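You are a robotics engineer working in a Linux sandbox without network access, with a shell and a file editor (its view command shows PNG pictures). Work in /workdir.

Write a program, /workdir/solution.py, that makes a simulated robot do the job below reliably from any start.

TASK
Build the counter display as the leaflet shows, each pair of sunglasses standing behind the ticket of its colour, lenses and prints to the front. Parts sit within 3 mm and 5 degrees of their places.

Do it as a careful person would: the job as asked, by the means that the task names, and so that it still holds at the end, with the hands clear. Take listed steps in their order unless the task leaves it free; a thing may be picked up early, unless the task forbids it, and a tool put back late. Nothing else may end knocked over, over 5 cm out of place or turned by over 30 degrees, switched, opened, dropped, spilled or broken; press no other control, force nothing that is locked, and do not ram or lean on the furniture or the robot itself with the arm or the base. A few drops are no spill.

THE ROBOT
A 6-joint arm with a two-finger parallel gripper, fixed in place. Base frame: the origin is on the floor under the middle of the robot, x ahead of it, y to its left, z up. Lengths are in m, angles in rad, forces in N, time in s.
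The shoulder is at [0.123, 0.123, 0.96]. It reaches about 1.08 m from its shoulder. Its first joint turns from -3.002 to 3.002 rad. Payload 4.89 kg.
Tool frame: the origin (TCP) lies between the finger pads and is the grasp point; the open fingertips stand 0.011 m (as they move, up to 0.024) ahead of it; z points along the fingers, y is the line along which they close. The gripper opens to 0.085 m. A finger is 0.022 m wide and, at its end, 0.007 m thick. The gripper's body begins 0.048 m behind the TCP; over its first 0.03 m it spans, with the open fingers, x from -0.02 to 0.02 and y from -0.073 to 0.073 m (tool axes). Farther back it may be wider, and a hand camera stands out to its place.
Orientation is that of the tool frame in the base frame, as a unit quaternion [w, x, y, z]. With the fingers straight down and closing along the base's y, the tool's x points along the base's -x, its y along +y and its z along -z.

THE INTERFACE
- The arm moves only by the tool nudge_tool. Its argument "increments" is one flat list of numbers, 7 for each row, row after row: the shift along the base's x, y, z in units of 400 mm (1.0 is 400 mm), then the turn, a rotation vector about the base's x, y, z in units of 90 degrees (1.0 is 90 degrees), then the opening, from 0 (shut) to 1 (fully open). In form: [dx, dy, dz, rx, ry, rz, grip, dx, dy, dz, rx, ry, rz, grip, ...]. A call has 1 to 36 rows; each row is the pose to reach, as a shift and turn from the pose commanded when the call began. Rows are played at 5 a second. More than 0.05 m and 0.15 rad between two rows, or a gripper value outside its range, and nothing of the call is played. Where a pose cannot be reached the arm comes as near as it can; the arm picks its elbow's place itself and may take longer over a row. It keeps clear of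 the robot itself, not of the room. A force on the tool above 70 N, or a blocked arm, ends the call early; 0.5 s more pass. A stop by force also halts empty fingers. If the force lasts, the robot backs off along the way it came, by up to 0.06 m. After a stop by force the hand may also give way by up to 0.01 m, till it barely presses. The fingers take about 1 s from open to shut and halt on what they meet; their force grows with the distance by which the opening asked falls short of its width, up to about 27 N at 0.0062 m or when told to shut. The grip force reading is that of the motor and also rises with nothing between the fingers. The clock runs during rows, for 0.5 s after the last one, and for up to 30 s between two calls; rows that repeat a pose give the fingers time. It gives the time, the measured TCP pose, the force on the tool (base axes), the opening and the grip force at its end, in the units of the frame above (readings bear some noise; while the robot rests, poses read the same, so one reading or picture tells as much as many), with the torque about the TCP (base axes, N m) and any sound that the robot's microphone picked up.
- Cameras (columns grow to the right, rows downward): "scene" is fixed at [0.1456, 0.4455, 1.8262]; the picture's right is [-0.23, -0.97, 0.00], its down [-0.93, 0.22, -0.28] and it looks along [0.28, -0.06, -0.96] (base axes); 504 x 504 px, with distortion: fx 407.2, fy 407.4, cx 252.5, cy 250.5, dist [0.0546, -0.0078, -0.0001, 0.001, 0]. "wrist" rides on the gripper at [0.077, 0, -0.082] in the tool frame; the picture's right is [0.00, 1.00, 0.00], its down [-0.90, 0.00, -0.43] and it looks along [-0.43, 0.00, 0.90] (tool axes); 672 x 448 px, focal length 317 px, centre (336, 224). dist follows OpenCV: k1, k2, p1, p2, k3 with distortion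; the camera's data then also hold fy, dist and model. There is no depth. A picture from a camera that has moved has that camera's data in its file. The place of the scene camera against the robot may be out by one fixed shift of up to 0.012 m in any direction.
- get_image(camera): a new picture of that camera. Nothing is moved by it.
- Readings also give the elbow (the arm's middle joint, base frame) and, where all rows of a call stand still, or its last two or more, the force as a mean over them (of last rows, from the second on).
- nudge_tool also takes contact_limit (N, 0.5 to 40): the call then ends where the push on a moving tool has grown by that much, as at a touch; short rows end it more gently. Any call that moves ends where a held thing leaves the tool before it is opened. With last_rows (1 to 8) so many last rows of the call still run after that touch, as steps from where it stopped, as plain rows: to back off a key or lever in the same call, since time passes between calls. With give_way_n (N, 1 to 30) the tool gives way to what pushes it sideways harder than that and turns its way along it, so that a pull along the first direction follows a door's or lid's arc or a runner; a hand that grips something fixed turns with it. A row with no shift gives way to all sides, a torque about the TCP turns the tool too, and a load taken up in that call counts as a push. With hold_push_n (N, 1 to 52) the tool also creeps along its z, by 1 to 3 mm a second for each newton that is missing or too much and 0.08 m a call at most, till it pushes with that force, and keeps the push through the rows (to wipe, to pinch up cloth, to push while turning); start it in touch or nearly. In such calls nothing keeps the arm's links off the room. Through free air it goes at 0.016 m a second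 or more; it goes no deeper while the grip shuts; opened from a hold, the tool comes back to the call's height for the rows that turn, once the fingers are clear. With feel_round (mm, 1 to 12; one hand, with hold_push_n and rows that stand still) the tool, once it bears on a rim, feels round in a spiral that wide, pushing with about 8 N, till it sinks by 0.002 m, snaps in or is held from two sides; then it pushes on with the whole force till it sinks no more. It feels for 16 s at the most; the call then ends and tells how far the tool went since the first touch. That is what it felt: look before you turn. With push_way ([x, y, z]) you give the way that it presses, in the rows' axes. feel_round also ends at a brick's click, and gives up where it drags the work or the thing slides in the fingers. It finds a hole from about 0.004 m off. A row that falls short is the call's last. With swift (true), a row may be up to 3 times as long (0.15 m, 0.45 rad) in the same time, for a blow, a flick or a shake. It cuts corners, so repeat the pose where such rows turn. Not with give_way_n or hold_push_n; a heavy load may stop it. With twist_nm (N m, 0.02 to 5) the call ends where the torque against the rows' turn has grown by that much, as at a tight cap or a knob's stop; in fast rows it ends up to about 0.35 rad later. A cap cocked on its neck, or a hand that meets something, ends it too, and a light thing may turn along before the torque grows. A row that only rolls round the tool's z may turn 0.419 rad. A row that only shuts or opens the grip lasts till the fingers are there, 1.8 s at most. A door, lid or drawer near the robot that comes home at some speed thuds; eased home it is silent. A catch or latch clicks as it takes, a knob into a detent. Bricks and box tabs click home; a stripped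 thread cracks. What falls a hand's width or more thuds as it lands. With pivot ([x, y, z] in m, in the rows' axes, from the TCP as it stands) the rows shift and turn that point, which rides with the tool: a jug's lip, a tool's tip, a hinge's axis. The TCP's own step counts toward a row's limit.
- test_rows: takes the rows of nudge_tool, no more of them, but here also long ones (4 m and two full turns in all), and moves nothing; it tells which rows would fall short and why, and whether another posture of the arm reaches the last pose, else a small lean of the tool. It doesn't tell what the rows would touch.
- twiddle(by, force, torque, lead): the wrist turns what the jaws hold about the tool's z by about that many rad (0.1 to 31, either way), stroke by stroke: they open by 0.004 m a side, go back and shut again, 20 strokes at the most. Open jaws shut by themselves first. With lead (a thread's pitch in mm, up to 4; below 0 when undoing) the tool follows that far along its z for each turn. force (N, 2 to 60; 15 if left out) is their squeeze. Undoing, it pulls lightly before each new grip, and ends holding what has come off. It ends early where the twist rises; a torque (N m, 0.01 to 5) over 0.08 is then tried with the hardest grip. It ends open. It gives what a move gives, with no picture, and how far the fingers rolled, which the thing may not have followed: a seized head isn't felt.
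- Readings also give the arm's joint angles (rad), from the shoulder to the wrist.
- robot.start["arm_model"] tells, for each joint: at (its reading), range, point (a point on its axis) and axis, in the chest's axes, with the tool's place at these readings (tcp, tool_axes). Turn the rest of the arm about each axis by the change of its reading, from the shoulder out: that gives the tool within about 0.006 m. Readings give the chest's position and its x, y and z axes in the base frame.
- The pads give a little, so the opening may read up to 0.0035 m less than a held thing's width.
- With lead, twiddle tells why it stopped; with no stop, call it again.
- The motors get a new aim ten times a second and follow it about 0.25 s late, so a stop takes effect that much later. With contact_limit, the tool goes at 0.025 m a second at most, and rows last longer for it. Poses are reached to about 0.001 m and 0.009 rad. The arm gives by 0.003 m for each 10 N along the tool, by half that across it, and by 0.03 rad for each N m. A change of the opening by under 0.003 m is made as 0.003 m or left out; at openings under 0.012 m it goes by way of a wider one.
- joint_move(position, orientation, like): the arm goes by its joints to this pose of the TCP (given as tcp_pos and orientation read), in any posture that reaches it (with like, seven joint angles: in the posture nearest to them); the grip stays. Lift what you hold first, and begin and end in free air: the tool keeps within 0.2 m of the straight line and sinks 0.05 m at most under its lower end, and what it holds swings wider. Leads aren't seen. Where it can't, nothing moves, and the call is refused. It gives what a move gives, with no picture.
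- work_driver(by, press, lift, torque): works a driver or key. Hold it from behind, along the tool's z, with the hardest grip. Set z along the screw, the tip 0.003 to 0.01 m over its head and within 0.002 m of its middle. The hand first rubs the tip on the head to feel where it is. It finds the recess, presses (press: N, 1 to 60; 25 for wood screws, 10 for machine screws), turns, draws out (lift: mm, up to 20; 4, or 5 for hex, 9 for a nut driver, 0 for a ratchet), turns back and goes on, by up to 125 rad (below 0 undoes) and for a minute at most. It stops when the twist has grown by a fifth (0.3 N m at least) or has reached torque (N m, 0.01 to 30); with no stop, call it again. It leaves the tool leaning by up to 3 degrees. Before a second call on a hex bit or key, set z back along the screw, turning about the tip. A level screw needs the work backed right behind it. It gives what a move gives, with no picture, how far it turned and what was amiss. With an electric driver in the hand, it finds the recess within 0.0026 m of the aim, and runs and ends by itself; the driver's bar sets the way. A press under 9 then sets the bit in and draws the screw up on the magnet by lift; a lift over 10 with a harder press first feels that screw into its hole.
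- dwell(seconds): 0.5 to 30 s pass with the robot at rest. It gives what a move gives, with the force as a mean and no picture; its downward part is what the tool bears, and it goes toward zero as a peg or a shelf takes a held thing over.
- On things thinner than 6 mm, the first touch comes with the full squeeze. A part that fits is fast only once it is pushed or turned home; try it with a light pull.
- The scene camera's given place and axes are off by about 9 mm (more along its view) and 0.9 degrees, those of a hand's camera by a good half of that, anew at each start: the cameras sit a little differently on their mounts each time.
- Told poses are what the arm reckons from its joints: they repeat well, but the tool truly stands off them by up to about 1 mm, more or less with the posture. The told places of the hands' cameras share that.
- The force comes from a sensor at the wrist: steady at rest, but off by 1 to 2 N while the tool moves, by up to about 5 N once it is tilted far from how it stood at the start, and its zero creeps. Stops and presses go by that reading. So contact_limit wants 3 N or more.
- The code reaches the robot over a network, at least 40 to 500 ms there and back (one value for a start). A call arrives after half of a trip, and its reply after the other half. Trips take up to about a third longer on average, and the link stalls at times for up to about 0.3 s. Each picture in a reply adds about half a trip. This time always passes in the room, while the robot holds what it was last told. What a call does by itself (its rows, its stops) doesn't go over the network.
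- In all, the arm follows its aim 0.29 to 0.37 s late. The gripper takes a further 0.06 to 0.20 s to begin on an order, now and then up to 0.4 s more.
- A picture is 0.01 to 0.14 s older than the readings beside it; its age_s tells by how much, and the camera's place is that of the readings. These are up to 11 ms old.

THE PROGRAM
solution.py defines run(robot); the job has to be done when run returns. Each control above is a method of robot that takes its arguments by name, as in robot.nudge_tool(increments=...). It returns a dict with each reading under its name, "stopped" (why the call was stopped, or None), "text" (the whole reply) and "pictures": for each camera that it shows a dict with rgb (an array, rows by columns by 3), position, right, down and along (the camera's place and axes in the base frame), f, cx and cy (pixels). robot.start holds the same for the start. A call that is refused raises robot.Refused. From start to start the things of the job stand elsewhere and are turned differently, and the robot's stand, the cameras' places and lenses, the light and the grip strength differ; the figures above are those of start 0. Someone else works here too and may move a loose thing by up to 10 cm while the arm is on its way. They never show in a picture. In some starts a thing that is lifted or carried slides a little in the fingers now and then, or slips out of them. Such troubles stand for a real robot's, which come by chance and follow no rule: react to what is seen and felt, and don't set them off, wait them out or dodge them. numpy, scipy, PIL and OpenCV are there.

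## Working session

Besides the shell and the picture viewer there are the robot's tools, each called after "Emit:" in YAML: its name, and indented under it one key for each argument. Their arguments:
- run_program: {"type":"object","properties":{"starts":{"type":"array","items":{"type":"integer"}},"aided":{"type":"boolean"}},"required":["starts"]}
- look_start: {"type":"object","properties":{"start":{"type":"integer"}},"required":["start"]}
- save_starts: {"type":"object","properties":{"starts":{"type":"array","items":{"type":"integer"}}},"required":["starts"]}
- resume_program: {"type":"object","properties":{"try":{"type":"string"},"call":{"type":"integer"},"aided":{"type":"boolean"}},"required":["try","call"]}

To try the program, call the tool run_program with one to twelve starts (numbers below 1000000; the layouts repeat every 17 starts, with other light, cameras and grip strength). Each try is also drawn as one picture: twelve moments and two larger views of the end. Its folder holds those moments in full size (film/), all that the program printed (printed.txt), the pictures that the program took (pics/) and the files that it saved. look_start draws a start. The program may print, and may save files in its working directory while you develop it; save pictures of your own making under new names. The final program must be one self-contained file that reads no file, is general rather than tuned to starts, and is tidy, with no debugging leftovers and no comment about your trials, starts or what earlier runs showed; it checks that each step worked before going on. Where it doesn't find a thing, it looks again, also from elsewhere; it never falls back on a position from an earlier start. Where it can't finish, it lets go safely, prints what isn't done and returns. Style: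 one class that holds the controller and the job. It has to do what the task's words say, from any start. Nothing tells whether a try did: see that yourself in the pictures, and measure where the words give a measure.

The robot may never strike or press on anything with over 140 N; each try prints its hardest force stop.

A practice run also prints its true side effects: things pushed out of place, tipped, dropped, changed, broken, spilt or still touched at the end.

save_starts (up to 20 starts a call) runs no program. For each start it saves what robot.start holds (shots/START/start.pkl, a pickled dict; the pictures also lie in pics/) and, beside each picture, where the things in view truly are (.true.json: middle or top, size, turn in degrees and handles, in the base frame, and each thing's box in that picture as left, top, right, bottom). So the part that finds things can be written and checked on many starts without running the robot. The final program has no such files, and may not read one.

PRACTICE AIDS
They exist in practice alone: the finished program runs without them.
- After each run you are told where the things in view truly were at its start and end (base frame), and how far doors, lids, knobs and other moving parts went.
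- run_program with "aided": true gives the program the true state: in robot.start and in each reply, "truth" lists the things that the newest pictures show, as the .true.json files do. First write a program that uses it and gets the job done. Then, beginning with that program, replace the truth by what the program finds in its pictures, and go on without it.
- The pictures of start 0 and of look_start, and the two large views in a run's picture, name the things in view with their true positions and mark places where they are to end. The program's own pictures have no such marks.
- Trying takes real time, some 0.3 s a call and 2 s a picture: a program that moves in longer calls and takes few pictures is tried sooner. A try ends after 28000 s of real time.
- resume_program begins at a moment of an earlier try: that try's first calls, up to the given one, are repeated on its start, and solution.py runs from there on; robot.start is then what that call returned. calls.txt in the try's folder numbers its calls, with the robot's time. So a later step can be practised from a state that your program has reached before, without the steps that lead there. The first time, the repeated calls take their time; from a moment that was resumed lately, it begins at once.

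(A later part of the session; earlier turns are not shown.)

View /workdir/v/a.png

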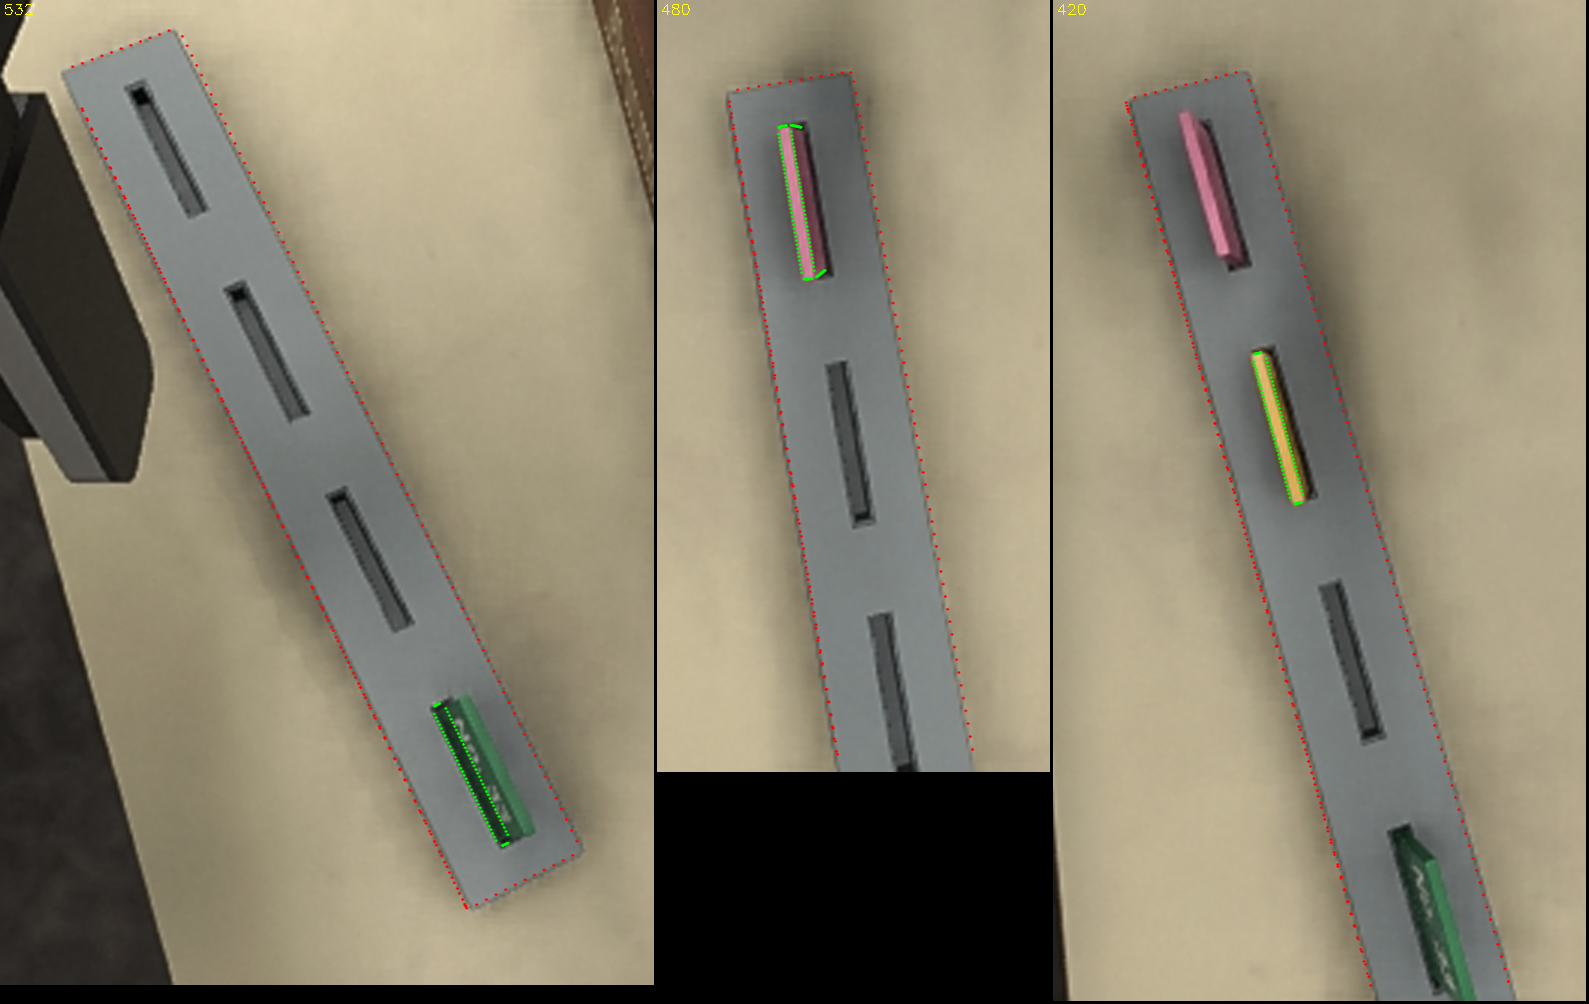

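```bash
cd /workdir && wc -l part1.py part2.py part3.py && cat part1.py
```

```text
  374 part1.py
  477 part2.py
  706 part3.py
 1557 total
"""Builds the sunglasses counter display that the leaflet shows.

All lengths are in mm and all poses are 4 x 4 matrices in the robot's base frame.
A part's own frame has x to the right, y to the back and z up from its underside.

The hand camera is calibrated on the display's base. Each part is found by its colour and then
fitted by its edges. A grasp is chosen that is free and within reach both where the part lies and
where it goes. Over its seat, part and seat are measured in one picture; the part is then lowered
by feel, let go and looked at again.
"""
import itertools
from types import SimpleNamespace

import cv2
import numpy as np
from scipy.optimize import least_squares, linear_sum_assignment, minimize
from scipy.spatial.transform import Rotation
from dbg import DBG

DEG = np.pi / 180


class Record(SimpleNamespace):
    """Named fields, compared by identity."""
    __eq__, __ne__, __hash__ = object.__eq__, object.__ne__, object.__hash__


class Setback(Exception):
    """A step did not work."""


# ---------------------------------------------------------------- poses

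def pose(x=0.0, y=0.0, z=0.0, yaw=0.0):
    c, s = np.cos(yaw), np.sin(yaw)
    return np.array([[c, -s, 0, x], [s, c, 0, y], [0, 0, 1, z], [0, 0, 0, 1.0]])


def twist(v):
    """The pose of a shift v[:3] and a rotation vector v[3:]; also for rows of them."""
    v = np.asarray(v, float)
    T = np.zeros(v.shape[:-1] + (4, 4))
    T[..., :3, :3] = Rotation.from_rotvec(v[..., 3:6]).as_matrix()
    T[..., :3, 3] = v[..., :3]
    T[..., 3, 3] = 1
    return T


def turn(axis, angle):
    return twist(np.r_[0, 0, 0, np.eye(3)["xyz".index(axis)] * angle])


def inv(T):
    return np.linalg.inv(T)


def apply(T, P):
    return np.asarray(P, float) @ T[:3, :3].T + T[:3, 3]


def yaw_of(T):
    return np.arctan2(T[1, 0], T[0, 0])


def rotvec(T):
    return Rotation.from_matrix(T[..., :3, :3]).as_rotvec()


def shifted(T, d):
    U = T.copy()
    U[:3, 3] += d
    return U


def raised(T, dz):
    return shifted(T, (0, 0, dz))


def apart(A, B):
    return np.linalg.norm(A[..., :3, 3] - B[..., :3, 3], axis=-1)


def angle(A, B):
    return np.linalg.norm(rotvec(A @ inv(B)), axis=-1)


DOWN = np.diag([-1.0, 1, -1, 1])
MOUNT = pose(77, 0, -81.7, 90 * DEG) @ turn("x", -25.5 * DEG)
TABLE_GUESS = 740.0


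# ---------------------------------------------------------------- shapes

def block(w, d, z0, z1, x=0.0, y=0.0):
    return [[x - w / 2, y - d / 2, z0], [x + w / 2, y + d / 2, z1]]


def rim(w, d, z, x=0.0, y=0.0):
    c = [(x + a * w / 2, y + b * d / 2, z) for a, b in ((-1, -1), (1, -1), (1, 1), (-1, 1))]
    return [(c[i], c[(i + 1) % 4]) for i in range(4)]


def corners(w, d, z0, z1):
    return [((a * w / 2, b * d / 2, z0), (a * w / 2, b * d / 2, z1)) for a in (-1, 1) for b in (-1, 1)]


def cuboid(w, d, h):
    return rim(w, d, 0) + rim(w, d, h) + corners(w, d, 0, h)


def shape(name, lines, boxes, step, **more):
    """Points, directions and radii along a thing's edges and round bars, the boxes that it fills, and how it is handled.

    tone, bar, level: its material, and its outline (length, width, free margin) from above at that height.
    turns: in how many ways it fits its seat. sided: its outline tells front from back.
    lettering: half width, bottom and top of the print on its front.
    play: how it may shift and lean in a rack, as the spans and steps of a search and the spreads of a fit.
    grips: (yaw of the jaws, x, y, z of the pads' middle, how far the fingertips pass that point).
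    """
    points, directions = [], []
    for line in lines:
        a, b = (np.r_[end, 0.0][:4] for end in line)
        length = np.linalg.norm((b - a)[:3])
        n = max(1, round(length / step))
        inset = 0 if a[3] else min(1.2 / length, 0.2)
        points.append(a + (b - a) * (inset + (1 - 2 * inset) * (np.arange(n)[:, None] + 0.5) / n))
        directions.append(np.tile((b - a)[:3] / length, (n, 1)))
    points, boxes = np.vstack(points), np.array(boxes, float)
    return Record(**dict(dict(tone=None, turns=1, sided=False, lettering=None, screens=boxes), **more), name=name, boxes=boxes,
                  P=points[:, :3], R=points[:, 3], D=np.vstack(directions), size=boxes[:, 1].max(0) - boxes[:, 0].min(0))


def outline(form, eye):
    """Points and directions along a shape's edges; those of its round bars depend on the eye's place."""
    if not form.R.any():
        return form.P, form.D
    rays = form.P - eye
    across = np.cross(form.D, rays)
    across *= (form.R / np.linalg.norm(across, axis=1))[:, None]
    P = np.vstack([rays + across, rays - across])
    passing = (rays ** 2).sum(1) - (P @ rays.T) ** 2 / (P ** 2).sum(1)[:, None]
    free = (passing > np.maximum(form.R - 0.4, 0) ** 2 - 1e-3).all(1)
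    return P[free] + eye, np.vstack([form.D, form.D])[free]


def peg_play(height):
    return (1, 1, 0, 9 / height, 9 / height, 0), (1, 1, 1, 1.3 / height, 1.3 / height, 1), (0.6, 0.6, 0.4, 0.01, 0.01, 0.02)


def post(name, height):
    lines = cuboid(16, 16, height) + rim(10, 10, height + 8.6) + corners(10, 10, height, height + 8.6)
    return shape(name, lines, [block(16, 16, 0, height), block(10, 10, height, height + 8.6)], 1.5,
                 tone="metal", bar=(15, 15, 8), level=height + 4, turns=4, play=peg_play(height),
                 grips=[(yaw, 0, 0, height - down, 9) for yaw in (0, 90) for down in (11, 6)])


def upright():
    half = [(-9, -6), (9, -6), (9, -3.3), (3.5, -3.3), (3.5, 3.3), (9, 3.3)]
    top = [(s * x, s * y, 166) for s in (1, -1) for x, y in half]
    lines = list(zip(top, top[1:] + top[:1])) * 2 + rim(20, 14, 164.9) + rim(20, 14, 0) * 2 + corners(20, 14, 0, 164.9)
    boxes = [block(20, 3.4, 0, 166, 0, s * 5.3) for s in (-1, 1)] + [block(8, 14, 0, 166)]
    return shape("upright", lines, boxes, 2.0, screens=np.array([block(20, 14, 0, 164.9), block(18, 12, 0, 166)]),
                 tone="metal", bar=(20, 14, 8), level=166, turns=2, play=peg_play(166),
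                 grips=[(yaw, 0, 0, 146, 12) for yaw in (0, 90)])


def sunglasses():
    lens = [(7.8, 34, 3.2), (13.2, 42, 3.1), (23.5, 44.4, 3.1), (46.3, 44.6, 3.1), (57, 42, 3), (60.4, 32.6, 3.1), (59.4, 20, 2.9),
            (55.6, 8.5, 2.3), (47, 3, 2.1), (35, 2, 2), (24.5, 3, 2.1), (15.6, 10, 2.4), (11, 20, 2.4), (7.8, 34, 3.2)]
    brow = [(12, 37.2, 3.3), (22, 40.5, 3.3), (35, 41.2, 3.3), (48, 40.3, 3.3), (57, 37.3, 3.3)]
    bridge = [(0, 33, 2.1), (8, 31.3, 2.1)]
    temples = [[(-64, 1.8, 33.5), (25, 10.1, 33.5), (43.6, 10.7, 26.5), (57.7, 11.2, 16), (69.7, 11.3, 5.5)],
               [(64, 1.8, 33.5), (-25, 3, 33.5), (-45, 2.6, 27.5), (-57.3, 2.4, 16), (-69.8, 2, 5.5)]]
    chains = [[(s * x, -10.2, z, r) for x, z, r in chain] for s in (-1, 1) for chain in (lens, brow, bridge)]
    chains += [[(*point, 1.8) for point in temple] for temple in temples]
    ends = [(w, d, h, s * x, y, z) for s in (-1, 1)
            for w, d, h, x, y, z in ((7.8, 11.7, 10, 66.2, -7, 29.9), (5, 4.5, 5, 66.5, 1.1, 33.5))]
    lines = [line for chain in chains for line in zip(chain, chain[1:])]
    lines += [np.add(line, end[3:]) for end in ends for line in cuboid(*end[:3])]
    screens = [block(w, d, z, z + h, x, y) for w, d, h, x, y, z in ends] + [block(38, 1, 9, 38, s * 35, -10.2) for s in (-1, 1)]
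    return shape("sunglasses", lines, [block(144, 26, 0, 40), block(126, 6, 0, 47, 0, -10)], 2.0, screens=np.array(screens),
                 sided=True, bar=(140, 20, 12), level=32,
                 grips=[(0, x, 0.04 * x - 1.25, 35, past) for x in (0, -12, 12, -24, 24) for past in (9, 6)])


HOLES = [(x, y, w, d) for s in (-1, 1)
         for x, y, w, d in ((85 * s, -56, 16.6, 16.6), (85 * s, 16, 16.6, 16.6), (75 * s, 74, 20.6, 14.6))]
BASE = shape("base", rim(350, 190, 22) + [e for x, y, w, d in HOLES for e in rim(w, d, 20.8, x, y) * 2],
             [block(350, 190, 0, 20.6)], 3.0, sided=True, tone="wood", bar=(350, 190, 25), level=22)
SLOT = rim(38.6, 5.6, 22, 0, -19.5)
CRADLE = shape("cradle", cuboid(162, 51, 22) + rim(162, 51, 12) + rim(156, 33, 20.6, 0, 6) + SLOT * 3 + (SLOT * 2 + rim(162, 51, 22))[1::2] * 2,
               [block(162, 51, 0, 20.6)], 2.0, sided=True, tone="white", bar=(162, 51, 8), level=21,
               grips=[(0, x, 0, z, 8) for x in (0, -12, 12, -25, 25, -40, 40) for z in (12, 16)])
HEADER = shape("header", cuboid(196, 26, 36), [block(196, 26, 0, 36)], 2.0, tone="wood", bar=(196, 28, 12), level=30,
               lettering=(75, 12, 24), grips=[(0, 0, 0, z, 11) for z in (20, 26)])
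MIRROR = shape("mirror", cuboid(140, 3, 138) + rim(140, 3, 138)[1::2] * 5 + rim(140, 3, 0)[1::2] * 3, [block(140, 3, 0, 138)], 2.0, turns=2,
               play=((3, 0, 0, 0.07, 0, 0.012), (1, 1, 1, 0.007, 1, 0.012), (1, 0.5, 0.5, 0.02, 0.001, 0.01)),
               grips=[(0, 0, 0, z, 11) for z in (118, 98, 87, 80)])
TICKET = shape("ticket", cuboid(36, 3, 24) + (rim(36, 3, 24)[1::2] + rim(36, 3, 0)[1::2]) * 2, [block(36, 3, 0, 24)], 1.0, bar=(36, 6, 8), level=20,
               play=((2, 0, 0, 0.33, 0, 0.03), (1, 1, 1, 0.03, 1, 0.03), (0.6, 0.15, 0.2, 0.03, 0.005, 0.015)),
               lettering=(14, 9.5, 15.5), grips=[(0, 0, 0, 19, past) for past in (7, 4)])
TALL_POST, SHORT_POST, UPRIGHT, GLASSES = post("tall post", 86), post("short post", 36), upright(), sunglasses()
POST_RACK = shape("post rack", cuboid(300, 50, 20), [block(300, 50, 0, 20)], 3.0, tone="slate", bar=(300, 50, 15), level=18)
TICKET_RACK = shape("ticket rack", cuboid(240, 32, 12), [block(240, 32, 0, 12)], 3.0, tone="slate", bar=(240, 32, 12), level=11)
STAND = shape("mirror stand", cuboid(160, 56, 24) + rim(144, 7, 24), [block(160, 56, 0, 24)], 3.0,
              tone="slate", bar=(160, 54, 12), level=20)
RACKS = {POST_RACK: [(pose(x, 0, 6, np.pi / 2), (UPRIGHT, TALL_POST, SHORT_POST)) for x in range(-125, 126, 50)],
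         TICKET_RACK: [(pose(x, 0, 5), (TICKET,)) for x in (-90, -30, 30, 90)], STAND: [(pose(z=6), (MIRROR,))]}
REST = pose(0, -20, 22)
SHEET = pose(z=45) @ turn("x", 60 * DEG)
PLAN = shape("plan", apply(SHEET, rim(126, 68.4, 0)), [block(126, 1, -2, -1)], 2.0, tone="wood", bar=(126, 70, 12), level=45)
PLAN_SCALE = 126 / 350
LEAFLET = np.array([block(440, 316, -60, 0, -98, 102)])

# The ranges of tints(), less those of the table, that each material takes.
TONES = {"white": ((-0.16, 0.07), (0.08, 0.36), (-0.22, 9)), "metal": ((-0.2, 0.03), (0.09, 0.36), (-0.5, 9)),
         "slate": ((-0.3, -0.06), (0.13, 0.42), (-1.1, -0.08)), "wood": ((0.13, 0.8), (-0.45, 0.15), (-1.7, 0.1)),
         "pink": ((0.18, 9), (0.17, 9), (-9, 9)), "yellow": ((0.04, 0.42), (-9, -0.33), (-9, 9)),
         "blue": ((-9, -0.07), (0.42, 9), (-9, 9)), "green": ((-9, -0.18), (-0.9, 0.1), (-9, 9))}
COLOURS = ("pink", "yellow", "blue", "green")

# Where a part is tried, beside its measured seat; the seat is measured anew before each round.
AIMS = [[(0, 0)], [(0, 0), (1.2, 0), (-1.2, 0), (0, 1.2), (0, -1.2)], [(0, 0), (2.4, 0), (-2.4, 0), (0, 2.4), (0, -2.4)],
        [(1.5, 1.5), (-1.5, -1.5), (1.5, -1.5), (-1.5, 1.5), (3.6, 0), (-3.6, 0)]]


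def fingertip(gap):
    """How far the fingertips stand ahead of the tool's origin."""
    return np.sqrt(57.5 ** 2 - (gap / 2 - 5.5) ** 2) - 33


def hand_boxes(gap):
    """The boxes that the hand fills: six for the fingers, eight for their links, then palm and camera."""
    h, t = gap / 2, fingertip(gap)
    swing = 0.58 - np.arcsin((h - 5.5) / 57.5)
    joint, knuckle = np.array([h + 25.5, t - 51]), np.array([30.6, -83.5]) + 31.7 * np.array([np.cos(swing), np.sin(swing)])
    parts = [(h, h + 7.5, 11, t - 38, t), (h + 3, h + 14, 8, t - 38, t - 12), (h + 1, h + 24, 14, t - 50, t - 33)]
    for s in (0, 1 / 3, 2 / 3, 1):
        y, z = joint + s * (knuckle - joint)
        parts.append((min(h + 1, h + 1 + s * (5 - h)), y + 6.5, 20, z - 9, z + 7))
    return np.array([block(2 * w, b - a, z0, z1, 0, s * (a + b) / 2) for a, b, w, z0, z1 in parts for s in (-1, 1)]
                    + [block(40, 40, -76, -48), block(80, 80, -200, -76), block(60, 64, -125, -70, 70)])


def hidden(eye, P, boxes, margin):
    """Which of the points lie behind a box, seen from the eye."""
    d = P - eye
    d = np.where(abs(d) < 1e-9, 1e-9, d)[:, None]
    a, b = (boxes[:, 0] - margin - eye) / d, (boxes[:, 1] + margin - eye) / d
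    near, far = np.minimum(a, b).max(2), np.maximum(a, b).min(2)
    return ((near < far) & (near < 1) & (far > 0)).any(1)


def solids(T, boxes):
    """The middle poses and half sizes of boxes given in the frames T."""
    frames = np.tile(np.eye(4), (len(boxes), 1, 1))
    frames[:, :3, 3] = boxes.mean(1)
    return T[..., None, :, :] @ frames, (boxes[:, 1] - boxes[:, 0]) / 2


def gaps(A, a, B, b):
    """The least distance, or a little less, from each of the boxes (A, a) to any of the boxes (B, b)."""
    A, a = A[..., None, :3, :].astype(np.float32), a[..., None, :].astype(np.float32)
    B, b = B[:, :3].astype(np.float32), b.astype(np.float32)
    R = abs(A[..., :3].swapaxes(-1, -2) @ B[..., :3])
    d = (B[..., 3] - A[..., 3])[..., None]
    own = abs((d * A[..., :3]).sum(-2)) - a - (R * b[:, None]).sum(-1)
    other = abs((d * B[..., :3]).sum(-2)) - b - (R * a[..., None]).sum(-2)
    return np.maximum(own, other).max(-1).min(-1)


def thing_at(form, T, colour=None, on=None, **more):
    """A thing of the job.

    on, slot, sunk: the rack or base that carries it, its pose on that, and how deep it sits.
    astray: it has to be searched for. failed: the grasps that did not work on it.
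    """
    return Record(**dict(dict(slot=None, sunk=0.0), **more), form=form, T=T, colour=colour, on=on, astray=False, failed=[])


def middle(form, T):
    """The level frame at the middle of a shape."""
    return pose(*apply(T, (0, 0, form.size[2] / 2)), yaw_of(T))


def overlap(form, T, other):
    return gaps(*solids(T, form.boxes), *solids(other.T, other.form.boxes)).min() < -5


# ---------------------------------------------------------------- pictures

def sample(image, uv):
    flat = uv.reshape(-1, 2).astype(np.float32)
    n = len(flat)
    flat = np.vstack([flat, np.zeros((1024 - n % 1024, 2), np.float32)]).reshape(-1, 1024, 2)
    out = cv2.remap(image, flat, None, cv2.INTER_LINEAR, borderMode=cv2.BORDER_REPLICATE)
    return out.reshape(-1, *image.shape[2:])[:n].reshape(*uv.shape[:-1], *image.shape[2:])


def pixels(view, C):
    """Pixel places of points given in the camera's frame."""
    xy = C[..., :2] / np.maximum(C[..., 2:], 1e-3)
    if view.dist is not None:
        r2 = np.minimum((xy ** 2).sum(-1, keepdims=True), 2.0)
        xy = xy * (1 + view.dist[0] * r2 + view.dist[1] * r2 ** 2)
    return xy * view.f + view.centre


def in_picture(view, uv, border=4):
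    h, w = view.rgb.shape[:2]
    return (uv[..., 0] > border) & (uv[..., 0] < w - 1 - border) & (uv[..., 1] > border) & (uv[..., 1] < h - 1 - border)


def tints(rgb):
    """Log ratios of red and of blue to green, and log brightness."""
    log = np.log(rgb + 6)
    return np.stack([log[..., 0] - log[..., 1], log[..., 2] - log[..., 1], log[..., 1]], -1)


def ramp(x, lo, hi):
    return np.clip((x - lo) / (hi - lo), 0, 1)


def edge_offsets(view, uv, normal, reach):
    """How far along its normal the nearest strong edge lies from each point, and its strength."""
    s = np.arange(-reach - 1, reach + 1.01, 0.5)
    line = uv[:, None] + s[:, None] * normal[:, None]
    along = (normal[:, ::-1] * (1, -1))[:, None]
    profile = sum(sample(view.smooth, line + k * along) for k in (-1.2, 0, 1.2)) / 3
    g = np.linalg.norm(profile[:, 2:] - profile[:, :-2], axis=2) / (profile[:, 1:-1].mean((1, 2))[:, None] + 30)
    s, a, b, c = s[2:-2], g[:, :-2], g[:, 1:-1], g[:, 2:]
    peaks = (b >= a) & (b > c)
    k = np.argmax(peaks * np.sqrt(b) * np.exp(-0.5 * (s / (0.7 * reach)) ** 2), axis=1)
    a, b, c, peak = (m[np.arange(len(k)), k] for m in (a, b, c, peaks))
    return s[k] + 0.25 * (a - c) / np.minimum(a - 2 * b + c, -1e-9) * peak, b * peak


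def slopes(view, blur):
    """The picture's structure tensor at that blur, relative to its brightness."""
    if blur not in view.slopes:
        image = cv2.GaussianBlur(view.rgb, (0, 0), blur)
        gain = (max(blur, 1.0) / (image.mean(2, keepdims=True) + 30)).astype(np.float32)
        gx, gy = (cv2.Sobel(image, -1, dx, 1 - dx, ksize=1) * gain / 2 for dx in (1, 0))
        view.slopes[blur] = np.stack([(gx * gx).sum(2), (gx * gy).sum(2), (gy * gy).sum(2)], -1)
    return view.slopes[blur]


def find_bars(evidence, cell, length, width, ring, count):
    """The places (column, row, yaw, score) where a bar of that size best fits a map."""
    half = int(np.hypot(length / 2 + ring, width / 2 + ring) / cell) + 2
    X, Y = np.meshgrid(*[np.arange(-half, half + 1) * cell] * 2)
    best, best_yaw = np.full(evidence.shape, -9, np.float32), np.zeros(evidence.shape)
    step = min(15 * DEG, 0.6 * width / length, 4 * cell / length)
    for yaw in np.arange(0, np.pi / (2 if length == width else 1), step):
        out = np.maximum(abs(X * np.cos(yaw) + Y * np.sin(yaw)) - length / 2,
                         abs(Y * np.cos(yaw) - X * np.sin(yaw)) - width / 2)
        inside = np.clip(0.5 - out / cell, 0, 1)
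        around = np.clip(0.5 - (out - ring) / cell, 0, 1) - inside
        kernel = (inside / inside.sum() - around / around.sum()).astype(np.float32)
        score = cv2.filter2D(evidence, -1, kernel, borderType=cv2.BORDER_CONSTANT)
        best_yaw[score > best] = yaw
        best = np.maximum(best, score)
    found = []
    rows, columns = np.indices(best.shape)
    for _ in range(count):
        row, column = np.unravel_index(np.argmax(best), best.shape)
        yaw = best_yaw[row, column]
        found.append((column, row, yaw, best[row, column]))
        dx, dy = (columns - column) * cell, (rows - row) * cell
        best[(abs(dx * np.cos(yaw) + dy * np.sin(yaw)) < 0.6 * length + 8)
             & (abs(dy * np.cos(yaw) - dx * np.sin(yaw)) < 0.6 * width + 8)] = -9
    return found
```

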